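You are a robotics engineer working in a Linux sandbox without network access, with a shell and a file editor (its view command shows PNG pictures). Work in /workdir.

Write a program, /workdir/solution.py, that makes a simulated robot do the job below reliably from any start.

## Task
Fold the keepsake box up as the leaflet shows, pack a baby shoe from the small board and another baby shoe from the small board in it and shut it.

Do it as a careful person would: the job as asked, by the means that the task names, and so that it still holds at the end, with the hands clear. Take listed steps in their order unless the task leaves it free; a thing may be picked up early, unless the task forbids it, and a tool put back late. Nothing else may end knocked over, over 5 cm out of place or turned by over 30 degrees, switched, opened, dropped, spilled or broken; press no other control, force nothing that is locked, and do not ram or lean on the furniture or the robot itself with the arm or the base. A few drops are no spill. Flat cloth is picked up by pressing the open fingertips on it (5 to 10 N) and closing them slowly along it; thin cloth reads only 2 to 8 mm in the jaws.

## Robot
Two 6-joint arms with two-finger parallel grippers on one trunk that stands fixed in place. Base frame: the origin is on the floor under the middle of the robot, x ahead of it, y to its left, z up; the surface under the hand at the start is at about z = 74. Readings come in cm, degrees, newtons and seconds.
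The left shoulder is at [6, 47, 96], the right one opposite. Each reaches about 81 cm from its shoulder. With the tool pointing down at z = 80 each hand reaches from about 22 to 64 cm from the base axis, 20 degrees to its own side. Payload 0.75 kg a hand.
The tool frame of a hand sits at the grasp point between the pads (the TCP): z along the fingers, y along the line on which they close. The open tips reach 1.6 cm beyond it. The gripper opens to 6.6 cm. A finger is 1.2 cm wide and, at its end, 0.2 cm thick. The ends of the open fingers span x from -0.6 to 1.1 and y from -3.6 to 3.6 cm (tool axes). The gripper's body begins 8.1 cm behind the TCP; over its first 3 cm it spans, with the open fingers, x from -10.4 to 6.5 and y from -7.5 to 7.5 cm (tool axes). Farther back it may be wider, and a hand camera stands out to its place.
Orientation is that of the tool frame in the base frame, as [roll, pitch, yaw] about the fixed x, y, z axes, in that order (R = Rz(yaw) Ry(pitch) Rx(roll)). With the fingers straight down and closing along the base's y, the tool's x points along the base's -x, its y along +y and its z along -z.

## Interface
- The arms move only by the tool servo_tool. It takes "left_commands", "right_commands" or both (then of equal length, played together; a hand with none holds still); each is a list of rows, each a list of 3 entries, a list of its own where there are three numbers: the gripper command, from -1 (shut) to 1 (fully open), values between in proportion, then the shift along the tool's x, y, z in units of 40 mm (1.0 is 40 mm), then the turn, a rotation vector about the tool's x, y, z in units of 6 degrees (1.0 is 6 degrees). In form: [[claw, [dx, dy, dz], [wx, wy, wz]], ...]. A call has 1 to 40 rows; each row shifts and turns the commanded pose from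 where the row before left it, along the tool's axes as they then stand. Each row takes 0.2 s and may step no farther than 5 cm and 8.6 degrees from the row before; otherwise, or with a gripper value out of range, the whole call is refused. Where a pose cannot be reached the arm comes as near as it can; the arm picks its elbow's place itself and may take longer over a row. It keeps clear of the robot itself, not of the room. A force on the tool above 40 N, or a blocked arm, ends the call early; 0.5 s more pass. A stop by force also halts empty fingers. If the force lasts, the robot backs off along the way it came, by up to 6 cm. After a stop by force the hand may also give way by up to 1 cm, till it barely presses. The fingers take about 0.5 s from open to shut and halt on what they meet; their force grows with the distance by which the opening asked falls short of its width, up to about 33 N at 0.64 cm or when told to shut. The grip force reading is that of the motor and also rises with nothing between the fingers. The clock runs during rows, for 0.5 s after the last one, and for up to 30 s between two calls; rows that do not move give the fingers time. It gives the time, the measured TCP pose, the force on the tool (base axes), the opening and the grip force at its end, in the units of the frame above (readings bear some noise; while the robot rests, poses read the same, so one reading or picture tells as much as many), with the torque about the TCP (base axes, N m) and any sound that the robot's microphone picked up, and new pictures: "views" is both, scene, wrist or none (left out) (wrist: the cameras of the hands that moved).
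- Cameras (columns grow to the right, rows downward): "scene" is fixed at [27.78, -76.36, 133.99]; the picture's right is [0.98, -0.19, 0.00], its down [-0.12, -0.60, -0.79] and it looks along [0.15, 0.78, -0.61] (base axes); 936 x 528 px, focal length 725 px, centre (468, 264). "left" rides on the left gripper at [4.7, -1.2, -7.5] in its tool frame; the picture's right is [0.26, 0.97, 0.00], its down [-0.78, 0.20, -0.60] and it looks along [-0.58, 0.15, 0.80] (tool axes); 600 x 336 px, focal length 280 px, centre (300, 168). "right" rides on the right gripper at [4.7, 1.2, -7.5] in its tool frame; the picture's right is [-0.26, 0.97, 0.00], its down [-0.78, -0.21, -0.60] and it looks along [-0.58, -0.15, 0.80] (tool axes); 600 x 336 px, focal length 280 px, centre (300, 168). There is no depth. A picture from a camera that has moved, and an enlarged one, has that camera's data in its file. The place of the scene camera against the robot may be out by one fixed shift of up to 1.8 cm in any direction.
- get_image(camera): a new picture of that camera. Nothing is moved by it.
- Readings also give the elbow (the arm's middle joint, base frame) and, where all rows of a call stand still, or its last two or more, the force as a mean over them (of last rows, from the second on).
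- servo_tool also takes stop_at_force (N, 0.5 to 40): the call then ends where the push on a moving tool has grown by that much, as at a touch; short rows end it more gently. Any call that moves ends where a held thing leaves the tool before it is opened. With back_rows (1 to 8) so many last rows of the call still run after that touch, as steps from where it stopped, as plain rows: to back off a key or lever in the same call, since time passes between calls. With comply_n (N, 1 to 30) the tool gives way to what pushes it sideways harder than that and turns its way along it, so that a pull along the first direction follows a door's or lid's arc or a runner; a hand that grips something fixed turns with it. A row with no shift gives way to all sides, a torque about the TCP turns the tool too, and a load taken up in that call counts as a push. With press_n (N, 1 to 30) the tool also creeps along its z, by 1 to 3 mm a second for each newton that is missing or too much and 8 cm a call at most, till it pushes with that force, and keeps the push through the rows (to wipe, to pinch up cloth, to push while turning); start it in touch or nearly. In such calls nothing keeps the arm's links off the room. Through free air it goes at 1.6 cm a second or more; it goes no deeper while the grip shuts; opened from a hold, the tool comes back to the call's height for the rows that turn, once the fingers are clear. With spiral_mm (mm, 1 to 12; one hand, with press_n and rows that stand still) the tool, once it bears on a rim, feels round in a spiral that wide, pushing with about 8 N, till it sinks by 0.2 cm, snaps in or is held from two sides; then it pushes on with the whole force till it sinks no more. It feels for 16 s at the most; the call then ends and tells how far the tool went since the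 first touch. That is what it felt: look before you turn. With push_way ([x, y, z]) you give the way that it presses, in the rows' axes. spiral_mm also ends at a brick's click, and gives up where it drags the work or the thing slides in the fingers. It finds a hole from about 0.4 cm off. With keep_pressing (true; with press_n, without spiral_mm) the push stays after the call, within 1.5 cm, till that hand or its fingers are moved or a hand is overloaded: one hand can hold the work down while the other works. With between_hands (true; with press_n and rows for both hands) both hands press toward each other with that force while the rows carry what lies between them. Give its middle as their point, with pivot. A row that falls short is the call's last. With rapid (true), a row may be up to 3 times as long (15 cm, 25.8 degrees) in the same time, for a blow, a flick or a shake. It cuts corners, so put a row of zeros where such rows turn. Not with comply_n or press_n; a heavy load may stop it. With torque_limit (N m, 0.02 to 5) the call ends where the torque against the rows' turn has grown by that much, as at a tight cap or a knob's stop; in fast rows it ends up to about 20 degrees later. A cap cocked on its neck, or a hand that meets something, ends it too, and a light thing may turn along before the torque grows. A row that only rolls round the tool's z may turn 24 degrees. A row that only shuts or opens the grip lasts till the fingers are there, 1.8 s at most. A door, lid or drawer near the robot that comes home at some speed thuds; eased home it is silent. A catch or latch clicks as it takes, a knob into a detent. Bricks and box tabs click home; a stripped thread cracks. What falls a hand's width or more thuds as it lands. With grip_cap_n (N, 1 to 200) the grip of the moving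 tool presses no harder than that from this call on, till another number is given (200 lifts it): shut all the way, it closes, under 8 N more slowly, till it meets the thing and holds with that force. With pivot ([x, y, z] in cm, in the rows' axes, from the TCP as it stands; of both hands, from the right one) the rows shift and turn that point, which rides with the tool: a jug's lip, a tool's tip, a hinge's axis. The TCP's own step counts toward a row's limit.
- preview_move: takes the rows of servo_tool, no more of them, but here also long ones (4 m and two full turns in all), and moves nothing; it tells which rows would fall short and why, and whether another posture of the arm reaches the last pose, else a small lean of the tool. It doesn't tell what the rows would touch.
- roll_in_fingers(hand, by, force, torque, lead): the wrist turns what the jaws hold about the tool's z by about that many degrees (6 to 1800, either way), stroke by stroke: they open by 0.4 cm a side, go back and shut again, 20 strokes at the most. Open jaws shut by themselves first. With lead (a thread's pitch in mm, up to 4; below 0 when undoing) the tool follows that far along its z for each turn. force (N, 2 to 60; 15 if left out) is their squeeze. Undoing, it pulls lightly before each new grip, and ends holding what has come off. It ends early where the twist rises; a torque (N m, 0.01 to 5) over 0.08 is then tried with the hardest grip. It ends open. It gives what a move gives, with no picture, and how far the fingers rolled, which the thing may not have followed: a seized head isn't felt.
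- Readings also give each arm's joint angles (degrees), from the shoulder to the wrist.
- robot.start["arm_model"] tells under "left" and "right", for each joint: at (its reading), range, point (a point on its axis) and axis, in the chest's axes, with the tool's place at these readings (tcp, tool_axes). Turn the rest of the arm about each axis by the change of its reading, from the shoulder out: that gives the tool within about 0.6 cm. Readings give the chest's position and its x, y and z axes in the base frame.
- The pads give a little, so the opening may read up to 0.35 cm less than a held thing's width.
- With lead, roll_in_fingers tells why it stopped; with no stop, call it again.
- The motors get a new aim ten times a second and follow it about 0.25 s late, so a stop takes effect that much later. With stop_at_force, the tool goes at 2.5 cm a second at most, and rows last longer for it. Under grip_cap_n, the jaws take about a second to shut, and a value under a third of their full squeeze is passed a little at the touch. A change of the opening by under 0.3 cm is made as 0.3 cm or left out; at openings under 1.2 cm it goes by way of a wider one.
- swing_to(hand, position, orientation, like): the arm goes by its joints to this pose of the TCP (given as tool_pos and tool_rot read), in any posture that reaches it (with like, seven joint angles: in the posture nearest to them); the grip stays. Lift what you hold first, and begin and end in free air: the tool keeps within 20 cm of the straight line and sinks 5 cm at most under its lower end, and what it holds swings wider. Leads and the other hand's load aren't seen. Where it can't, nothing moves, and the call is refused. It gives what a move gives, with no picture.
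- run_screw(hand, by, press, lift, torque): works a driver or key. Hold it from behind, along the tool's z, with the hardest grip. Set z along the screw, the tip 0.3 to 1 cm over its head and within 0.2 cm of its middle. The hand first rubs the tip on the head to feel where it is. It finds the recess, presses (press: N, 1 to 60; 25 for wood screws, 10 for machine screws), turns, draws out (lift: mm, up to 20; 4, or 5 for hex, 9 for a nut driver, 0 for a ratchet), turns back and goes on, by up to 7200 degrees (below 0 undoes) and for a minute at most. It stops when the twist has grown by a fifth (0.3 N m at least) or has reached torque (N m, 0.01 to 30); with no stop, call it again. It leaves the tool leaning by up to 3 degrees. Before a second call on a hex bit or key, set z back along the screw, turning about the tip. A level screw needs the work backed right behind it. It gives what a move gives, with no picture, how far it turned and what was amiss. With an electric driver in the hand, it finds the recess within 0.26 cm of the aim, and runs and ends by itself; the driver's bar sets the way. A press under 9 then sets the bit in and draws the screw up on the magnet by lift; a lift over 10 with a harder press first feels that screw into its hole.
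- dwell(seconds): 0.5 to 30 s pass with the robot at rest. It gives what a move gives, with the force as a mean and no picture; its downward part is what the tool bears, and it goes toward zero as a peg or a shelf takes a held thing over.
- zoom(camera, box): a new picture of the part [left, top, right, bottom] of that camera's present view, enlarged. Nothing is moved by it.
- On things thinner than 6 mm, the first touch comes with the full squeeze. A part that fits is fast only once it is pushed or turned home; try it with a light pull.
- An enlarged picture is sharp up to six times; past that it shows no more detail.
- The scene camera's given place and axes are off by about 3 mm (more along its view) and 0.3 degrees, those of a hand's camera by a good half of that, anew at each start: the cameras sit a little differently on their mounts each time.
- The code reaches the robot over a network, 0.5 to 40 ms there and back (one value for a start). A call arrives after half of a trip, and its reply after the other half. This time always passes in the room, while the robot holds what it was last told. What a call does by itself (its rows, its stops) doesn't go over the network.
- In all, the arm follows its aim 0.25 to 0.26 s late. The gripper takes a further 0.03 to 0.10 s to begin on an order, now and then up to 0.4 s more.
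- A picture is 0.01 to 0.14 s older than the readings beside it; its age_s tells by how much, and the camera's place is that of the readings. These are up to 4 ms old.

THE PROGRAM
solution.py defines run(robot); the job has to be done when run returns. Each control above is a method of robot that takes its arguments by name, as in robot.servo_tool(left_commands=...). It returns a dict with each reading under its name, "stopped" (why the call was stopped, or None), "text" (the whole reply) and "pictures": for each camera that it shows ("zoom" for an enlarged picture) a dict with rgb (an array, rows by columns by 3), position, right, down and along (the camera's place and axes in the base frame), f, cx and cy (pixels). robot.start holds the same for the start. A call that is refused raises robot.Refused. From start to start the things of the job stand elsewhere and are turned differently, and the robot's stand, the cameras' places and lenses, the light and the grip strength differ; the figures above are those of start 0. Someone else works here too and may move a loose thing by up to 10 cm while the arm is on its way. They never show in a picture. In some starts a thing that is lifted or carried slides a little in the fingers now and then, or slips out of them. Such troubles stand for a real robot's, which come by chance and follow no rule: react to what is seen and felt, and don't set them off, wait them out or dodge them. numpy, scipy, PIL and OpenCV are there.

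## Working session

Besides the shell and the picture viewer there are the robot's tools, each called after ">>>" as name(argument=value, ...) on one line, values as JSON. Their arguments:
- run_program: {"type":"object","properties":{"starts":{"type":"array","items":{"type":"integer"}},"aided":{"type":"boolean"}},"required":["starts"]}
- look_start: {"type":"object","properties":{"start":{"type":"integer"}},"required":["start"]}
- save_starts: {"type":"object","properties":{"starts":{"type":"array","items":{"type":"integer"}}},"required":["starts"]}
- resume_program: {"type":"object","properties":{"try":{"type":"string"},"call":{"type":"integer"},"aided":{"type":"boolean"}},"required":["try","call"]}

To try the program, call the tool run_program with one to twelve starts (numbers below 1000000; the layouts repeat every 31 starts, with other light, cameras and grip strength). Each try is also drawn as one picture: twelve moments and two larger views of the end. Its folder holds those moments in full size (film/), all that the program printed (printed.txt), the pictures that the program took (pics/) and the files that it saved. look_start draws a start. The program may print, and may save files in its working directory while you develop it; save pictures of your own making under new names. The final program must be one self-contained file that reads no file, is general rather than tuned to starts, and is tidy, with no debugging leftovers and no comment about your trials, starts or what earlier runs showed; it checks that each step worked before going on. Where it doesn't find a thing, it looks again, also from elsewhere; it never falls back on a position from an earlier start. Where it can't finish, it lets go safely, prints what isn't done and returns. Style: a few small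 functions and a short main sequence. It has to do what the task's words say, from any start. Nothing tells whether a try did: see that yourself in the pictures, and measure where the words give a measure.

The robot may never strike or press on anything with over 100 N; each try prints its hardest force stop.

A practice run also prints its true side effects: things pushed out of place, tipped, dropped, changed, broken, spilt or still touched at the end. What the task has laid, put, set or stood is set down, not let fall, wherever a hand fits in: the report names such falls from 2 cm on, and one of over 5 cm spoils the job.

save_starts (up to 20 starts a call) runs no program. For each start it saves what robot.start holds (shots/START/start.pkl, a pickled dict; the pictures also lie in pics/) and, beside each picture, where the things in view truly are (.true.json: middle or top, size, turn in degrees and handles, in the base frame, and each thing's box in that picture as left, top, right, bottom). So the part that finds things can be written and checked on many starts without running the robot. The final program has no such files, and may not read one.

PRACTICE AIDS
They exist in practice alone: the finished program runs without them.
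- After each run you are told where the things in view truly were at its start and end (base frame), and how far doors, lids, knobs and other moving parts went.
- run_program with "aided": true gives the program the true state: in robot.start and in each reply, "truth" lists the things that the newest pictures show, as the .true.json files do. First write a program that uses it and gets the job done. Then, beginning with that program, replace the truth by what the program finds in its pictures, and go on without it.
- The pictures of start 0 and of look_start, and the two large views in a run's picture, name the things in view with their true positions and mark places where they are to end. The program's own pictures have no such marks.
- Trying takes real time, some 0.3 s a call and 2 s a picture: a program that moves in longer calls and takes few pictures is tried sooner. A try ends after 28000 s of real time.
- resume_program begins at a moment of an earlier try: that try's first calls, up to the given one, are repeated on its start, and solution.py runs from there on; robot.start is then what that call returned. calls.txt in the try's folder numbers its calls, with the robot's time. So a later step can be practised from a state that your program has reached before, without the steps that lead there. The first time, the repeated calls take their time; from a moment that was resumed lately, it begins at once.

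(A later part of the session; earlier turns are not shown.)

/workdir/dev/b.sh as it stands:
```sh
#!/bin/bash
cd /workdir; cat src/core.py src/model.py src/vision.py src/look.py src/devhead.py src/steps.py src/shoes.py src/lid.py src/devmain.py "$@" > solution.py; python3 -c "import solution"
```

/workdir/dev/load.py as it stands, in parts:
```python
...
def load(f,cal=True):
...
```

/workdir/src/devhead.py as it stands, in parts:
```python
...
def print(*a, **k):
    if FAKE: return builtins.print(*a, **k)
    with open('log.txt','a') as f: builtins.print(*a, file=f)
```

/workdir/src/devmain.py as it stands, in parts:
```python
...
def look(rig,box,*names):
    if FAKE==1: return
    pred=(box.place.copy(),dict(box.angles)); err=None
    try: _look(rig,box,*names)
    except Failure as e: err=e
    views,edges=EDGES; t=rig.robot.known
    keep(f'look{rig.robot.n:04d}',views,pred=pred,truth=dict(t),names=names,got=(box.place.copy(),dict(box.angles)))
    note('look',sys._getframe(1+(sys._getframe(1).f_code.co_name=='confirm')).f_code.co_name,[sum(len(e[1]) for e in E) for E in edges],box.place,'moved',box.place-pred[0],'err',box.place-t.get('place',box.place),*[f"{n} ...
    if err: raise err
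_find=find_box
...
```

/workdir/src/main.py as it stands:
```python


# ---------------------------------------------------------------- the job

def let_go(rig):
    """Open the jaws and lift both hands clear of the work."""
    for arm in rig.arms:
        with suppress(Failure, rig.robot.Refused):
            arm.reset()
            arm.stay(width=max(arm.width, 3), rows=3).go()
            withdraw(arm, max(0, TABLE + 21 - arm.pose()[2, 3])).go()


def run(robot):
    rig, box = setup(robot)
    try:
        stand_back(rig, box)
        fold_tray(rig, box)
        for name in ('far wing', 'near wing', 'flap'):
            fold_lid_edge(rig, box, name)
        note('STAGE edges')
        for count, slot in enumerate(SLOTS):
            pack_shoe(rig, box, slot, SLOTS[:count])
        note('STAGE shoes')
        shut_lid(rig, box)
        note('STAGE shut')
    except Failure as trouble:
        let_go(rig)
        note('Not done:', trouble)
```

```bash
cd /workdir; sed -n '/STAGE sides/,$p' tmp/smoke/out.txt | cut -c1-200 | head -16; python3 - <<'E'
import pickle,glob
for f in sorted(glob.glob('/workdir/tmp/smoke/look01[4-8]*.pkl'))[-14:]:
    D=pickle.load(open(f,'rb')); print(f[-8:],{k:round(v) for k,v in D['got'][1].items() if abs(v)>1})
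E
```

```text
#146 STAGE sides
#150 look approach [263, 47] [ 39.9  -7.5 -11.9] moved [-0.1  0.2  0. ] err [0. 0. 0.]
#157 look stand_back [233, 251] [37.9 -4.5 -0. ] moved [-0.1  0.  -0. ] err [0. 0. 0.]
#161 look approach [94, 252] [37.9 -4.6 -0. ] moved [-0.  -0.1 -0. ] err [0. 0. 0.]
#164 look action [257] [37.8 -4.7 -0. ] moved [-0.  -0.1 -0. ] err [0. 0. 0.]
#165 around [ -8.9 -11.5   3. ] F[0. 0. 0.] w6.6  None
#166 clamp [ -8.9 -11.5   3. ] F[0. 0. 0.] w0.3  None
#168 peak155 [-7.4 -4.4  3.4] F[0. 0. 0.] w0.3  None
#169 open [-5.3 -7.7  3.9] F[0. 0. 0.] w4.0  None
#175 look stand_back [243, 249] [37.7 -4.7 -0. ] moved [-0.1  0.   0. ] err [0. 0. 0.] near back ear:92>92(-1)
#179 look approach [237, 134] [37.7 -4.6 -0. ] moved [-0.   0.1 -0. ] err [0. 0. 0.]
#182 look action [238] [37.7 -4.4  0. ] moved [-0.   0.2  0. ] err [0. 0. 0.]
#182 TROUBLE the left hand cannot reach [28.  7. 84.]
#186 look stand_back [236, 256] [37.6 -4.3 -0. ] moved [-0.1  0.  -0. ] err [0. 0. 0.] near front ear:-16>-16(-1)
#190 look approach [237, 130] [37.6 -4.3 -0. ] moved [-0.   0.1 -0. ] err [0. 0. 0.]
#193 look action [236] [37.5 -4.1 -0. ] moved [-0.1  0.2  0. ] err [0. 0. 0.]
0146.pkl {'far wall': 71, 'far front ear': -15, 'far back ear': -19, 'near wall': 88, 'near front ear': -18, 'near back ear': -18}
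0150.pkl {'far wall': 67, 'far front ear': -15, 'far back ear': -18, 'near wall': 85, 'near front ear': -18, 'near back ear': -19}
0157.pkl {'far wall': 64, 'far front ear': -14, 'far back ear': -19, 'near wall': 82, 'near front ear': -18, 'near back ear': -19}
0161.pkl {'far wall': 61, 'far front ear': -13, 'far back ear': -21, 'near wall': 79, 'near front ear': -18, 'near back ear': -20}
0164.pkl {'far wall': 58, 'far front ear': -12, 'far back ear': -23, 'near wall': 76, 'near front ear': -16, 'near back ear': -21}
0170.pkl {'far wall': 56, 'far front ear': -11, 'far back ear': -21, 'near wall': 73, 'near front ear': -16, 'near back ear': -21}
0174.pkl {'far wall': 52, 'far front ear': -10, 'far back ear': -23, 'near wall': 70, 'near front ear': -15, 'near back ear': -22}
0175.pkl {'far wall': 55, 'far front ear': -11, 'far back ear': -22, 'near wall': 73, 'near front ear': -16, 'near back ear': 92}
0177.pkl {'far wall': 49, 'far front ear': -8, 'far back ear': -26, 'near wall': 66, 'near front ear': -13, 'near back ear': -22}
0179.pkl {'far wall': 53, 'far front ear': -12, 'far back ear': -21, 'near wall': 70, 'near front ear': -16, 'near back ear': 92}
0182.pkl {'far wall': 50, 'far front ear': -12, 'far back ear': -20, 'near wall': 67, 'near front ear': -16, 'near back ear': 92}
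0183.pkl {'far wall': 47, 'far front ear': -7, 'far back ear': -24, 'near wall': 63, 'near front ear': -13, 'near back ear': -23}
0186.pkl {'far wall': 47, 'far front ear': -11, 'far back ear': -19, 'near wall': 64, 'near front ear': -16, 'near back ear': 92}
0187.pkl {'far wall': 44, 'far front ear': -6, 'far back ear': -27, 'near wall': 60, 'near front ear': -12, 'near back ear': -23}
```

```bash
cd /workdir; sed -i 's/^    if err: raise err/    if FAKE: box.place=pred[0]; box.angles.update(pred[1])\n    if err: raise err/' src/devmain.py; dev/b.sh src/main.py; rm tmp/smoke/*; time python3 dev/smoke.py 9; grep -vE "(near|far) wall$|back ear$" tmp/smoke/warn.txt | sed -n '/overlook/,$p' | cut -c1-220 | head -30
```

```text
calls 463 time 1076.199999999996
#146 STAGE sides
#240 STAGE ears
#343 STAGE front
#540 STAGE edges
#598 STAGE shoes
#658 STAGE shut
real	0m51.462s
user	0m51.258s
sys	0m0.110s
```

```bash
cd /workdir; ls; ls runs | tail -15; wc -l src/*.py solution.py; cat dev/b.sh dev/t.sh dev/lid.sh
```

```text
dev
pics
runs
shots
solution.py
src
start0
tmp
059_start13
059_start4
060_start13
061_start13
062_start13
063_start13
064_start13
065_start13
066_start13
067_start1
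067_start2
067_start22
067_start3
067_start30
067_start9
   263 src/core.py
    41 src/devhead.py
    40 src/devmain.py
   142 src/lid.py
    87 src/look.py
     6 src/m1.py
     5 src/m2.py
     3 src/m3.py
     5 src/m4.py
    29 src/main.py
    87 src/model.py
   114 src/shoes.py
   381 src/steps.py
   203 src/vision.py
    23 src/x1.py
    41 src/x2.py
    17 src/x3.py
    18 src/x4.py
     8 src/x5.py
     7 src/x6.py
     3 src/x7.py
  1387 solution.py
  2910 total
#!/bin/bash
cd /workdir; cat src/core.py src/model.py src/vision.py src/look.py src/devhead.py src/steps.py src/shoes.py src/lid.py src/devmain.py "$@" > solution.py; python3 -c "import solution"
#!/bin/bash
# t.sh run-prefix regex width
cd /workdir; for d in runs/$1*; do echo "== $d"; grep -E "${2:-TROUBLE|LOST|STOP|SOUND|STAGE|SHORT|Not done|>|peak}" $d/log.txt | sed -E 's/ moved \[[^]]*\]//; s/look (stand_back|approach|action|steady|latch)/L/; s/stopped in row//' | cut -c1-${3:-170}; tail -3 $d/printed.txt | cut -c1-200; done
#!/bin/bash
cd /workdir; f=${1:-$(ls -d runs/* | tail -1)}; sed -n '/ hold /,$p' $f/log.txt | cut -c1-220 | sed -E 's/ (fw|nw|nbe|fbe|fwg|nwg)=[0-9]+//g; s/ F\[[^]]*\]//; s/ w[0-9.]+ / /; s/ moved \[[^]]*\]//'
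```

```bash
cd /workdir; cat src/core.py src/model.py
```

```text
from contextlib import suppress
from functools import lru_cache

import cv2
import numpy as np
from scipy.ndimage import map_coordinates
from scipy.spatial.transform import Rotation

X, Y, UP = np.eye(3)
TABLE = 74.0
OPEN = 6.6
TIP = np.array([0.3, 0, 1.6])                    # middle of the shut fingertips, tool frame
LAG = np.array([.25, .48, .41, .14, .1, .25])    # degrees by which friction holds each joint back
GIVE = np.array([.7, .2, .28, .7, .42, 2.])      # degrees by which each joint yields per N m
JOINTS = [0, 1, 3, 4, 5, 6]


class Failure(Exception):
    """A step of the job could not be completed."""


# ---------------------------------------------------------------- geometry

def unit(v):
    return np.asarray(v, float) / np.linalg.norm(v)


def rot(v):
    """Rotation matrix of a rotation vector in degrees."""
    return cv2.Rodrigues(np.radians(np.asarray(v, float)))[0]


def rotvec(R):
    return Rotation.from_matrix(R).as_rotvec(degrees=True)


def pose(p, R=np.eye(3)):
    T = np.eye(4)
    T[:3, :3], T[:3, 3] = R, p
    return T


def about(point, v):
    """Turn by the rotation vector v about an axis through point."""
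    R = rot(v)
    return pose(point - R @ point, R)


def apply(T, p):
    return np.asarray(p, float) @ T[:3, :3].T + T[:3, 3]


def frame(z, x):
    """Tool orientation with the fingers along z and the hand camera on the side x."""
    z = unit(z)
    x = unit(x - z * np.dot(x, z))
    return np.column_stack([x, np.cross(z, x), z])


def leaning(toward, degrees, camera):
    """Fingers down, the wrist leaning toward a level direction."""
    return rot(degrees * np.cross(UP, unit(toward))) @ frame(-UP, camera)


def tool(p, R, offset=0):
    """TCP pose that puts the fingertips, or a point offset from them, at p."""
    return pose(np.asarray(p, float) - R @ (TIP + offset), R)


def blend(A, B, s):
    turn = rotvec(A[:3, :3].T @ B[:3, :3])
    return pose(A[:3, 3] + s * (B[:3, 3] - A[:3, 3]), A[:3, :3] @ rot(s * turn))


def gap(A, B):
    """Distance and angle between two poses."""
    return np.linalg.norm(B[:3, 3] - A[:3, 3]), np.linalg.norm(rotvec(A[:3, :3].T @ B[:3, :3]))


# ---------------------------------------------------------------- arms

class Chain:
    """Kinematics of one arm."""

    def __init__(self, start, side):
        model, chest = start['arm_model'][side], np.array(start['chest position'])
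        self.at = np.array(model['at'])[JOINTS]
        self.limits = np.array(model['range'])[JOINTS].T
        self.points = np.array(model['point'])[JOINTS] + chest
        self.axes = np.array([unit(model['axis'][i]) for i in JOINTS])
        axes = Rotation.from_matrix(np.transpose(model['tool_axes'])).as_matrix()
        self.home = pose(model['tcp'] + chest, axes)

    def jacobian(self, q):
        T, points, axes = np.eye(4), [], []
        for point, axis, angle in zip(self.points, self.axes, q - self.at):
            points.append(apply(T, point))
            axes.append(T[:3, :3] @ axis)
            T = T @ about(point, axis * angle)
        T = T @ self.home
        return T, np.vstack([np.cross(axes, T[:3, 3] - points).T, np.transpose(axes)])

    def forward(self, q):
        return self.jacobian(q)[0]

    def inverse(self, G, q):
        """Joint angles near q for the pose G, and the miss that remains."""
        for _ in range(40):
            T, J = self.jacobian(q)
            error = np.r_[G[:3, 3] - T[:3, 3], 20 * cv2.Rodrigues(G[:3, :3] @ T[:3, :3].T)[0].ravel()]
            if np.abs(error).max() < 2e-3:
                break
            J[3:] *= 20
            step = np.degrees(np.linalg.solve(J.T @ J + .3 * np.eye(6), J.T @ error))
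            q = np.clip(q + step * min(1, 25 / np.abs(step).max()), *self.limits)
        return q, np.abs(error).max()

    def solve(self, G):
        """Joint angles for the pose G with the elbow up and the wrist bent down."""
        out = G[:3, 3] - 20 * G[:3, 2] - self.points[1]
        waist = self.axes[0][2] * np.degrees(np.arctan2(out[1], out[0]))
        spin = rotvec(frame(G[:3, 2], -out * [1, 1, 0] - 30 * UP).T @ G[:3, :3])[2]
        tries = [self.inverse(G, np.array([waist, 25, 80, 0, 60, np.clip(s * spin, -170, 170)])) for s in (1, -1)]
        return min(tries, key=lambda t: (t[1] > .05, t[0][4] < 0, abs(t[0][3])))


class Arm:
    """Queues the rows of one arm, with allowance for its joint offsets, friction and give."""

    def __init__(self, rig, side):
        self.rig, self.side = rig, side
        self.sign = 1 if side == 'left' else -1
        self.chain = Chain(rig.start, side)
        self.offsets, self.mount = np.zeros((2, 6))
        self.width = self.reading('grip_width')
        self.free = True
        self.reset()

    def reset(self):
        self.way, self.bend, self.load, self.lead = np.zeros(6), np.zeros(6), np.zeros(3), np.zeros(3)
        self.aim, self.wanted, self.rows = self.joints(), None, []

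    def reading(self, name):
        return self.rig.last[f'{self.side}_{name}']

    def joints(self):
        """Joint readings, refined by the finer reading of the TCP."""
        q = np.array(self.reading('joint angles'))[JOINTS]
        T, J = self.chain.jacobian(q)
        J, error = J[:3], self.reading('tool_pos') - T[:3, 3]
        return q + np.degrees(J.T @ np.linalg.solve(J @ J.T + 10 * np.eye(3), error))

    def pose(self):
        return self.chain.forward(self.joints() + self.offsets)

    def goal(self):
        return self.chain.forward(self.aim + self.offsets)

    def command(self):
        lag = LAG + [0, .008 * self.aim[1], 0, 0, 0, 0]
        return self.chain.forward(self.aim + self.bend + lag * self.way)

    def row(self, q, load, width):
        T, J = self.chain.jacobian(q)
        bend = GIVE * (J.T @ np.r_[load, np.cross(T[:3, :3] @ TIP, load)]) / 100
        before, q = self.command(), q - self.offsets
        self.way = np.clip(self.way + (q + bend - self.aim - self.bend) / .06, -1, 1)
        self.aim, self.bend, self.load, self.width = q, bend, load, width
        after = self.command()
        count = int(np.max(np.divide(gap(before, after), [4.8, 8.4]))) + 1
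        for i in range(count):
            D = np.linalg.inv(blend(before, after, i / count)) @ blend(before, after, (i + 1) / count)
            self.rows.append([min(1., 2 * width / OPEN - 1), (D[:3, 3] / 4).tolist(), (rotvec(D[:3, :3]) / 6).tolist()])

    def to(self, G, load=None, width=None, step=2.5, turn=5, rows=1):
        """Queue a straight move; load is the force that the fingertips exert at its end."""
        A, load0, width0 = self.goal(), self.load, self.width
        load = load0 if load is None else load * np.ones(3)
        width = width0 if width is None else width
        distance, angle = gap(A, G)
        count = max(rows, int(max(distance / step, angle / turn, np.linalg.norm(load - load0) / 4)) + 1)
        for s in np.arange(1, count + 1) / count:
            q, miss = self.chain.inverse(blend(A, G, s), self.aim + self.offsets)
            if miss > .5:
                raise Failure(f'the {self.side} hand cannot reach {np.round(G[:3, 3])}')
            self.row(q, load0 + s * (load - load0), width0 + s * (width - width0))
        return self

    def shift(self, by, **how):
        return self.to(pose(by) @ self.goal(), **how)

    def stay(self, **how):
        return self.to(self.goal(), **how)

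    def swing(self, G, width=None):
        """Queue a move by the joints through free air."""
        q0, (q1, miss) = self.aim + self.offsets, self.chain.solve(G)
        if miss > .5:
            raise Failure(f'the {self.side} hand cannot reach {np.round(G[:3, 3])}')
        path = np.linspace(q0, q1, 21)
        poses = [self.chain.forward(q) for q in path]
        steps = np.array([gap(a, b) for a, b in zip(poses, poses[1:])]) / [3.2, 6]
        cost = np.r_[0, np.cumsum(np.maximum(steps.max(1), np.abs(q1 - q0).max() / 160 + 1e-6))]
        for c in np.linspace(0, cost[-1], int(cost[-1]) + 2)[1:]:
            s = np.interp(c, cost, np.linspace(0, 1, 21))
            self.row(q0 + s * (q1 - q0), np.zeros(3), self.width if width is None else width)
        return self

    def follow(self, G, axes=np.eye(3), **how):
        """Queue a move to G against a load; what is missing along the given axes is made up in the next moves."""
        self.free, self.wanted = False, (G, axes)
        return self.to(pose(self.lead) @ G, **how)

    def settle(self):
        """Take note of where the last move has ended."""
        if self.wanted:
            (G, axes), self.wanted = self.wanted, None
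            miss = apply(G, TIP) - apply(self.pose(), TIP)
            self.lead = np.clip((self.lead + .7 * miss) @ np.transpose(axes), -1.2, 1.2) @ axes
        elif self.free and not self.load.any():
            self.aim = self.joints()

    def go(self, **options):
        return self.rig.go(**options)


class Rig:
    """Both arms and the cameras."""

    def __init__(self, robot):
        self.robot = robot
        self.start = self.last = robot.start
        self.heard = []
        self.left, self.right = self.arms = Arm(self, 'left'), Arm(self, 'right')

    def go(self, **options):
        """Play the queued rows of both arms together; False if they ended because a held thing left the jaws."""
        moving = [arm for arm in self.arms if arm.rows]
        count = max(len(arm.rows) for arm in moving)
        rows = {}
        for arm in moving:
            still = [arm.rows[-1][0], [0, 0, 0], [0, 0, 0]]
            rows[f'{arm.side}_commands'], arm.rows = arm.rows + [still] * (count - len(arm.rows)), []
        for i in range(0, count, 40):
            self.last = self.robot.servo_tool(**{key: r[i:i + 40] for key, r in rows.items()}, **options)
            self.heard += ['click'] * self.last['text'].count('click')
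            if self.last['stopped']:
                for arm in moving:
                    arm.reset()
                if 'left the tool' in self.last['stopped']:
                    return False
                raise Failure(f"a move was stopped: {self.last['stopped']}")
        for arm in moving:
            arm.settle()
        return True

    def wait(self, seconds):
        self.last = self.robot.dwell(seconds=seconds)

    def picture(self, camera):
        return self.robot.get_image(camera=camera)['pictures'][camera]


# ---------------------------------------------------------------- the box
# Flat blank, base in the middle: x leads to the far side wall, y to the front wall.

CARD = 0.3


def mirrored(half):
    return half + [(-x, y) for x, y in half[::-1]]


def blank_panels():
    """Each panel's parent, a point of its crease, the way out from the crease, and its outline."""
    panels = {
        'base': (None, None, None, mirrored([(8.15, 8.15), (8.15, -8.15)])),
        'front': ('base', (0, 8.15), Y, mirrored([(8.28, 13.66), (8.28, 8.15)])),
        'top': ('front', (0, 13.66), Y, mirrored([(7.9, 14.34), (7.9, 13.66)])),
        'inner': ('top', (0, 14.34), Y, mirrored([(7.57, 19.78), (7.9, 14.34)])),
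        'back': ('base', (0, -8.15), -Y, mirrored([(8.28, -8.15), (8.28, -13.66)])),
        'lid': ('back', (0, -13.66), -Y, mirrored([(7.8, -13.66), (7.8, -28.97)])),
        'flap': ('lid', (0, -28.97), -Y, mirrored([(7.4, -28.97), (6.1, -33.5)])),
    }
    wing = [(7.8, -14.2), (9, -14.4), (10.3, -15.7), (11.5, -17.3), (12.45, -19.2), (12.45, -26.3), (7.8, -28.1)]
    ear = [(8.48, 7.8), (8.48, 13.75), (12.4, 13.75), (13.45, 11.9), (13.45, 7.8)]
    for side, s in (('far', 1), ('near', -1)):
        wall = [(8.15, 7.8), (13.65, 7.8), (13.65, -7.8), (8.15, -7.8)]
        panels[f'{side} wall'] = ('base', (s * 8.15, 0), s * X, [(s * x, y) for x, y in wall])
        panels[f'{side} wing'] = ('lid', (s * 7.8, -22.75), s * X, [(s * x, y) for x, y in wing])
        for end, e in (('front', 1), ('back', -1)):
            outline = [(s * x, e * y) for x, y in ear]
            panels[f'{side} {end} ear'] = (f'{side} wall', (s * 11, e * 7.8), e * Y, outline)
    return panels


def rim(outline):
    """Points along the longer sides of an outline, and the way out at each."""
    points, outward = [], []
    for a, b in zip(outline, np.roll(outline, -1, 0)):
        length, out = np.linalg.norm(b - a), unit(np.cross(b - a, UP))
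        for s in np.linspace(.4, length - .4, int(length / .6) * (length > 1.5)):
            points.append(a + (b - a) * s / length)
            outward.append(out * np.sign(out @ (a - outline.mean(0))))
    return np.array(points), np.array(outward)


PANELS = blank_panels()
EARS = [name for name in PANELS if name.endswith(' ear')]
OUTLINES = {name: np.insert(np.array(panel[3], float), 2, 0, axis=1) for name, panel in PANELS.items()}
RIMS = {name: rim(outline) for name, outline in OUTLINES.items()}


def placed(x, y, yaw):
    return pose([x, y, TABLE], rot(yaw * UP))


def crease(name):
    """A point of a panel's crease, the way out from it and the panel's length, in the flat blank."""
    _, point, out, outline = PANELS[name]
    return np.array([*point, CARD / 2]), out, np.max((np.array(outline) - point) @ out[:2])


@lru_cache(500)
def hinge(name, angle):
    point, out, _ = crease(name)
    return about(point, angle * np.cross(out, UP))


class Box:
    """Where the box stands (x, y, yaw) and how far each crease is folded."""

    def __init__(self, place):
        self.place = np.array(place, float)
        self.angles = {name: 0. for name in PANELS if name != 'base'}
        self.locked = set()

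    def frame(self, name='base', angle=None):
        """Takes points of a panel from the flat blank to the robot's frame."""
        if name == 'base':
            return placed(*self.place)
        return self.frame(PANELS[name][0]) @ hinge(name, self.angles[name] if angle is None else angle)

    def frames(self):
        frames = {'base': self.frame()}
        for name, angle in self.angles.items():
            frames[name] = frames[PANELS[name][0]] @ hinge(name, angle)
        return frames
```

```bash
cd /workdir; cat src/vision.py src/look.py src/devhead.py src/devmain.py src/main.py
```

```text
# ---------------------------------------------------------------- seeing

class View:
    """One picture, sorted by colour, with the pose of its camera."""

    def __init__(self, picture, arm=None):
        self.focal, self.centre = picture['f'], np.array([picture['cx'], picture['cy']]) - .5
        axes = np.column_stack([picture['right'], picture['down'], picture['along']])
        self.camera = self.told = pose(picture['position'], Rotation.from_matrix(axes).as_matrix())
        if arm:
            self.arm, self.joints = arm, arm.joints()
            self.camera = self.corrected(arm.offsets, arm.mount)
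        red, green, blue = cv2.split(cv2.GaussianBlur(picture['rgb'].astype(np.float32), (0, 0), .7))
        total = red + green + blue + 30
        self.green, yellow = (green - red) / total, (green - blue) / total
        self.card = self.green > .09
        self.wood = (yellow - self.green > .065) & (yellow > .04) | (total > 690) & (self.green < .02)
        self.pink = (self.green + .6 * yellow < -.035) & (self.green > -.16) & (yellow < .045) & (total > 150)
        self.votes = cv2.resize(self.card - self.wood.astype(np.float32), None, fx=.5, fy=.5, interpolation=cv2.INTER_AREA)

    def corrected(self, offsets, mount):
        """The pose of a hand camera, given the errors of the arm's joints and of the camera's mount."""
        forward = self.arm.chain.forward
        return forward(self.joints + offsets) @ np.linalg.inv(forward(self.joints)) @ self.told @ nudge(mount)

    def pixels(self, points, camera=None):
        camera = self.camera if camera is None else camera
        local = (points - camera[:3, 3]) @ camera[:3, :3]
        return self.focal * local[..., :2] / np.maximum(local[..., 2:], 1) + self.centre

    def on_level(self, pixels, z):
        """Where the rays through some pixels meet the height z."""
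        rays = np.insert((pixels - self.centre) / self.focal, 2, 1, axis=-1) @ self.camera[:3, :3].T
        return self.camera[:3, 3] + rays * (z - self.camera[2, 3]) / np.minimum(rays[..., 2:], -.05)

    def facing(self, F):
        """Lifts points of the flat blank to the face of a panel that is turned to the camera."""
        return CARD * UP * (F[:3, 2] @ (self.camera[:3, 3] - F[:3, 3]) > 0)

    def silhouette(self, frames):
        """The box as it would cover the picture, at half size."""
        mask = np.zeros(self.votes.shape, np.uint8)
        for name, F in frames.items():
            corners = self.pixels(apply(F, OUTLINES[name] + self.facing(F)))
            cv2.fillPoly(mask, [np.round(4 * corners - 2).astype(np.int32)], 1, shift=3)
        return mask

    def across(self, F, points, outward):
        """Pixels of points on a panel's outline, and the way across the outline at each."""
        at = self.pixels(apply(F, points))
        run = self.pixels(apply(F, points + .1 * np.cross(UP, outward))) - at
        normal = run[:, ::-1] * [1, -1] / (np.linalg.norm(run, axis=1, keepdims=True) + 1e-9)
        return at, normal * np.sign(np.sum(normal * (self.pixels(apply(F, points + .1 * outward)) - at), 1, keepdims=True))

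    def cut_edge(self, name, F):
        """How plainly the brown cut edge of a panel shows against the card behind it."""
        points, outward = RIMS[name]
        at, normal = self.across(F, points + CARD / 2 * UP, outward)
        before, on, after = sample(self.green, at + np.array([-3.5, 0, 3.5])[:, None, None] * normal)
        beside = np.minimum(before, after)
        seen = np.sum(outward @ F[:3, :3].T * (self.camera[:3, 3] - apply(F, points)), 1) > 0
        return np.sum(np.clip(beside - on, 0, .1) * (seen & (beside > .09) & (outward @ crease(name)[1] > -.5)))

    def edges(self, frames, reach):
        """Points on the outline of the box that find an edge between card and table within `reach` pixels.

        Gives each one's panel, its place in the blank, the pixel of the edge and the edge's normal.
        """
        mask, steps = self.silhouette(frames), np.arange(-reach - 4, reach + 4.1, .5)
        for name, F in frames.items():
            points, outward = RIMS[name]
            points = points + self.facing(F)
            at, normal = self.across(F, points, outward)
            lines = at[:, None] + steps[:, None] * normal[:, None]
            green, wood = sample(self.green, lines), sample(self.wood, lines)
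            fall = np.where((green[:, 2:-14] > .09) & (wood[:, 16:] > .5), green[:, 7:-9] - green[:, 9:-7], 0)
            best = np.argmax(fall * np.exp(-.5 * (steps[8:-8] / reach) ** 2), 1)
            rows, near = np.arange(len(at)), best[:, None] + np.arange(5, 12)
            weights = np.maximum(green[rows[:, None], near - 1] - green[rows[:, None], near + 1], 1e-6)
            found = at + normal * (np.sum(weights * steps[near], 1) / weights.sum(1))[:, None]
            covered = sample(mask, (at[:, None] + np.array([[3], [6]]) * normal[:, None]) / 2 - .25).sum(1)
            good = (fall[rows, best] > .015) & (covered < .3)
            yield name, points[good], found[good], normal[good]

    def misses(self, edges, frames, camera):
        """Distances in pixels between the edges that were found and the outline of the box."""
        points = np.vstack([apply(frames[name], points) for name, points, _, _ in edges])
        found, normal = (np.vstack([edge[i] for edge in edges]) for i in (2, 3))
        return np.sum((self.pixels(points, camera) - found) * normal, 1)


def sample(image, pixels):
    return map_coordinates(image, [pixels[..., 1], pixels[..., 0]], float, order=1)


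def nudge(v):
    return pose(v[:3], rot(v[3:]))


def climb(score, start, steps, rounds):
    """Pattern search for the highest score, with steps that are halved from round to round."""
    best, top = np.array(start, float), score(start)
    for scale in .5 ** np.arange(rounds):
        moves, improved = np.vstack([np.diag(steps), -np.diag(steps)]) * scale, True
        while improved:
            improved = False
            for move in moves:
                value = score(best + move)
                if value > top:
                    best, top, improved = best + move, value, True
    return best, top


def cover(box, views):
    """How much card, less how much table, the box covers in the pictures."""
    frames = box.frames()
    return sum(view.votes[view.silhouette(frames) > 0].sum() for view in views)


def search(box, views, starts):
    """Move the box to where it best covers the card in the pictures."""
    def score(place):
        box.place = place
        return cover(box, views)
    box.place = max((climb(score, start, [3, 3, 8], 5) for start in starts), key=lambda found: found[1])[0]


def sweep(box, views, name):
    """Turn one crease through its whole range to the angle that the pictures show."""
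    expected = box.angles[name]

    def score(angle):
        box.angles[name] = angle
        edge = sum(view.cut_edge(name, box.frame(name)) for view in views)
        return cover(box, views) + 150 * edge - .4 * abs(angle - expected)
    score(max(np.arange(-40 if name in EARS else 0, 126, 2.), key=score))


def fit(box, views, names=(), slack=(.15, .25), sure=(3, 3, 6), reaches=(10, 6, 4, 3)):
    """Fit the box's place and the named creases to the edges in the pictures, each camera with some slack.

    Gives the edges that were used in each picture.
    """
    start = np.r_[box.place, [box.angles[name] for name in names], np.zeros(6 * len(views))]
    spread = np.r_[sure, [8] * len(names), np.tile(np.repeat(slack, 3), len(views))]
    x, cameras = np.zeros(len(start)), [view.camera for view in views]

    def arrange(x):
        values = start + x * spread
        box.place = values[:3]
        box.angles.update(zip(names, values[3:]))
        for view, camera, error in zip(views, cameras, values[3 + len(names):].reshape(-1, 6)):
            view.camera = camera @ nudge(error)
        return box.frames()

    def misses(x):
        frames = arrange(x)
        return np.concatenate([view.misses(found, frames, view.camera) for view, found in zip(views, edges)])

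    for reach in reaches:
        frames = arrange(x)
        edges = [list(view.edges(frames, reach)) for view in views]
        x = descend(misses, x, max(.6, reach / 4), 3)
    arrange(x)
    return edges


def descend(misses, x, noise, count):
    """Robust Gauss-Newton steps on the misses, for unknowns that are scaled to a spread of one."""
    for _ in range(count):
        r = misses(x)
        J = np.column_stack([misses(x + step) - r for step in 1e-3 * np.eye(len(x))]) / 1e-3
        weighted = J.T / (4 * (noise ** 2 + r ** 2))
        x = x - np.linalg.solve(weighted @ J + np.eye(len(x)), weighted @ r + x)
    return x


def calibrate(box, views):
    """Find the errors of both arms' joints and camera mounts from pictures of the flat blank.

    Gives the misses, in pixels, that remain.
    """
    arms, edges = list(dict.fromkeys(view.arm for view in views)), []
    for view in views:
        seen = Box(box.place)
        search(seen, [view], [box.place])
        edges += fit(seen, [view], slack=(1.5, 4), sure=(.01, .01, .01), reaches=(24, 16, 10, 6, 4, 3))
    start = box.place.copy()

    def misses(x):
        box.place = start + 4 * x[:3]
        for arm, errors in zip(arms, x[3:].reshape(-1, 12)):
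            arm.offsets, arm.mount = 2.5 * errors[:6], .17 * errors[6:]
        frames = box.frames()
        return np.concatenate([view.misses(found, frames, view.corrected(view.arm.offsets, view.arm.mount))
                               for view, found in zip(views, edges)])

    x = np.zeros(3 + 12 * len(arms))
    for noise in (20, 5, 2, 1):
        x = descend(misses, x, noise, 2)
    return misses(x)


# ---------------------------------------------------------------- finding the box

# Poses from which the hands look at the flat blank to calibrate the arms: x, y of the left and of the right
# hand, height over the table, the side of the left camera in degrees from x, and the lean away from it.
SURVEY = [(36, 16, -26, 21, 90, 0), (44, 11, -20, 11, 60, -15), (28, 10, -19, 12, 150, -5),
          (35, 10, -19, 22, 195, 12), (39, 9, -19, 14, 245, -5)]


def hand_views(rig):
    """Pictures from the hands that are not at work."""
    rig.wait(.5)
    return [View(rig.picture(arm.side), arm) for arm in rig.arms if arm.free and not arm.load.any()]


def spot_box(view):
    """The flat blank as the scene camera sees it, or None."""
    rows, columns = np.nonzero(view.card)
    points = view.on_level(np.column_stack([columns, rows]), TABLE)
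    points = points[(np.abs(points[:, 0] - 40) < 25) & (np.abs(points[:, 1] + 5) < 45)]
    if len(points) < 1500:
        return None
    box, middle = Box([0, 0, 0]), np.median(points, 0)
    search(box, [view], [[*(middle + rot(yaw * UP) @ (5 * Y))[:2], yaw] for yaw in range(-60, 61, 30)])
    return box


def survey(rig):
    """Look at the flat blank from all round with both hands."""
    views = []
    for x, *across, height, azimuth, lean in SURVEY:
        for arm, y in zip(rig.arms, across):
            side = rot(arm.sign * azimuth * UP) @ X
            arm.swing(tool([x, y, TABLE + height], leaning(-side, lean, side)), OPEN)
        rig.go()
        views += hand_views(rig)
    return views


def find_box(rig):
    """Find the flat blank, and calibrate the arms on it."""
    view = View(rig.start['pictures']['scene'])
    for _ in range(4):
        box, views = spot_box(view), survey(rig)
        box = box or spot_box(views[0]) or spot_box(views[1])
        if box:
            misses = calibrate(box, views)
            for arm in rig.arms:
                arm.reset()
            note('calibrated', len(misses), np.mean(np.abs(misses) < 2), box.place, *[arm.offsets for arm in rig.arms])
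            if len(misses) > 400 and np.mean(np.abs(misses) < 2) > .8:
                return box
        view = View(rig.picture('scene'))
    raise Failure('the flat box was not found')


def park(arm, box, aside=0):
    """Queue a move to the arm's own side, from where its camera overlooks the box."""
    x, y, _ = box.place
    y = np.clip(y + 24, 14, 30) if arm.side == 'left' else np.clip(y - 33, -40, -26)
    return arm.swing(tool([np.clip(x - 4, 29, 42), y, TABLE + 21] + aside * np.ones(3), frame(-UP, arm.sign * Y)), OPEN)


def look(rig, box, *names):
    """Measure where the box stands and how far its creases are folded; the named ones have just been worked on."""
    views = hand_views(rig)
    search(box, views, [box.place])
    for _ in range(2):
        for name in names:
            sweep(box, views, name)
        search(box, views, [box.place])
        raised = [name for name, angle in box.angles.items() if name not in box.locked
                  and (angle < 30 < box.angles[PANELS[name][0]] if name in EARS else angle > 3)]
        edges = fit(box, views, raised)
        if not names:
            break
    EDGES[:] = views, edges
    if sum(len(points) for found in edges for _, points, _, _ in found) < 60:
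        raise Failure('the box is not to be seen')


def confirm(rig, box):
    """Look at the box, which should be where it was last seen."""
    before = box.frame()
    look(rig, box)
    distance, angle = gap(before, box.frame())
    if distance > 2 or angle > 8:
        raise Failure('the box has been moved')
import pickle, os, sys
VERB=FAKE=0
np.set_printoptions(precision=1, suppress=True, linewidth=200)
NAMES={'right side':'near wall','left side':'far wall','right front ear':'near front ear','left front ear':'far front ear','right back ear':'near back ear','left back ear':'far back ear','front wall':'front','wall top':'top','inner wall':'inner','back wall':'back','lid':'lid','right lid wing':'near wing','left lid wing':'far wing','lid flap':'flap'}
OFF0 = {'left': [1.27,0.15,-0.12,-2.45,-1.14,-0.21], 'right': [-0.8,-0.15,-0.03,1.72,0.93,-2.71]}
def truth(r):
    o={}
    for t in r.get('truth') or []:
        if 'now' in t: o[NAMES[t['name'][13:]]]=t['now']
        if t['name']=='keepsake box': o['place']=[*t['centre'][:2],(t['yaw']+360)%360-180]; o['tilt']=t['tilt']
    return o
def short(o): return ' '.join(f"{''.join(w[0] for w in k.split()) if ' ' in k else k}{'g' if 'wing' in k else ''}={v:.0f}" for k,v in o.items() if k!='place' and abs(v)>.9)+f" {o.get('place')}"
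RIG=[]; EDGES=[]
def log(tag,arm=None,box=None,only=None):
    r=RIG[0].last; s=''; t=truth(r)
    if only: t={k:v for k,v in t.items() if k in only or k in('place','tilt')}
    if arm: s=f"{apply(np.linalg.inv(box.frame())@arm.pose(),TIP)} F{np.array(arm.reading('ft_force'))} w{arm.reading('grip_width')}"
    print(f"#{RIG[0].robot.n}",tag,s,short(t))
def snap(name,P=None,half=22,cam='scene'):
    rig=RIG[0]
    if (getattr(rig.robot.r,'fake',0)==1): return
    if cam!='scene': c=rig.robot.get_image(camera=cam)['pictures'][cam]
    else:
        c=rig.start['pictures'].get('scene') or dict(position=np.array([27.78,-76.36,133.99]),right=np.array([.98,-.19,0]),down=np.array([-.12,-.6,-.79]),along=np.array([.15,.78,-.61]),f=725,cx=468,cy=264); D=np.array(P)-c['position']; d=D@c['along']; x,y=D@c['right']/d*c['f']+c['cx'],D@c['down']/d*c['f']+c['cy']; w=half*c['f']/d
        c=rig.robot.zoom(camera='scene',box=[int(v) for v in (max(0,x-w),max(0,y-w*.56),min(936,x+w),min(528,y+w*.56))])['pictures']['zoom']
    cv2.imwrite(name+'.png',c['rgb'][...,::-1])
class Counted:
    def __init__(s,r): s.r=r; s.n=0; s.start=r.start; s.Refused=r.Refused; s.known={}; s.shoes=[]
    def __getattr__(s,k):
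        def f(**a):
            s.n+=1; o=getattr(s.r,k)(**a); s.known.update(truth(o)); s.shoes=[(*t['centre'],(t['yaw']+180)%180-90,t['tilt']) for t in o.get('truth') or [] if t['name']=='baby shoe'] or s.shoes
            if o.get('stopped'): print('STOP',s.n,o['stopped'][:150])
            elif k=='servo_tool' and 'short' in o['text']: print('SHORT',s.n,[l for l in o['text'].split('\n') if 'short' in l][0][:200])
            for l in o.get('text','').split('\n'):
                if any(w in l.lower() for w in ('click','sound','heard','thud','microph')): print('SOUND',s.n,l[:200])
            return o
        return f
import builtins
def print(*a, **k):
    if FAKE: return builtins.print(*a, **k)
    with open('log.txt','a') as f: builtins.print(*a, file=f)
def note(*a): print(f'#{RIG[0].robot.n}',*[round(x,2) if isinstance(x,float) else x for x in a])
_View=View
class View(_View):
    def __init__(s,picture,arm=None):
        _View.__init__(s,picture,arm)
        s.raw=dict(picture,rgb=cv2.imencode('.jpg',picture['rgb'],[1,97])[1])
def keep(name,views,**k):
    pickle.dump(dict(k,views=[(v.raw,getattr(v,'arm',None) and v.arm.side,getattr(v,'joints',None)) for v in views],cal={a.side:(a.offsets,a.mount) for a in RIG[0].arms},start={k:v for k,v in RIG[0].start.items() if k!='pictures'}),open(name+'.pkl','wb'))
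_hv=hand_views
def hand_views(rig): return [] if FAKE==1 else _hv(rig)
_look=look
def look(rig,box,*names):
    if FAKE==1: return
    pred=(box.place.copy(),dict(box.angles)); err=None
    try: _look(rig,box,*names)
    except Failure as e: err=e
    views,edges=EDGES; t=rig.robot.known
    keep(f'look{rig.robot.n:04d}',views,pred=pred,truth=dict(t),names=names,got=(box.place.copy(),dict(box.angles)))
    note('look',sys._getframe(1+(sys._getframe(1).f_code.co_name=='confirm')).f_code.co_name,[sum(len(e[1]) for e in E) for E in edges],box.place,'moved',box.place-pred[0],'err',box.place-t.get('place',box.place),*[f"{n}:{pred[1][n]:.0f}>{box.angles[n]:.0f}({t.get(n,-1):.0f})" for n in names],*[f"!{n}:{a:.0f}({t[n]:.0f})" for n,a in box.angles.items() if n in t and n not in names and abs(a-t[n])>6])
    if FAKE: box.place=pred[0]; box.angles.update(pred[1])
    if err: raise err
_find=find_box
def find_box(rig):
    box=spot_box(View(rig.start['pictures']['scene'])) if FAKE else _find(rig)
    RIG.append(box); return box
def setup(robot,angles=None,place=None):
    """Fresh start, or a resume with the calibration and state that the earlier try saved."""
    global FAKE
    robot=Counted(robot); resumed='scene' not in robot.start.get('pictures',{}) or robot.start['t']>0
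    if resumed:
        D=pickle.load(open(open('/workdir/tmp/resume.txt').read().strip(),'rb'))
        robot.start=dict(D['start'],**robot.start); robot.n=int(open('/workdir/tmp/resume.txt').read().strip()[-8:-4])
    rig=Rig(robot); RIG[:]=[rig]
    if resumed:
        for a in rig.arms: a.offsets,a.mount=D['cal'][a.side]
        box=Box(D['got'][0]); box.angles.update(D['got'][1]); RIG.append(box); robot.known.update(D['truth'])
    else:
        box=find_box(rig)
        if FAKE and angles: box.angles.update(angles); box.place=np.array(place,float)
    return rig,box


# ---------------------------------------------------------------- the job

def let_go(rig):
    """Open the jaws and lift both hands clear of the work."""
    for arm in rig.arms:
        with suppress(Failure, rig.robot.Refused):
            arm.reset()
            arm.stay(width=max(arm.width, 3), rows=3).go()
            withdraw(arm, max(0, TABLE + 21 - arm.pose()[2, 3])).go()


def run(robot):
    rig, box = setup(robot)
    try:
        stand_back(rig, box)
        fold_tray(rig, box)
        for name in ('far wing', 'near wing', 'flap'):
            fold_lid_edge(rig, box, name)
        note('STAGE edges')
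        for count, slot in enumerate(SLOTS):
            pack_shoe(rig, box, slot, SLOTS[:count])
        note('STAGE shoes')
        shut_lid(rig, box)
        note('STAGE shut')
    except Failure as trouble:
        let_go(rig)
        note('Not done:', trouble)
```

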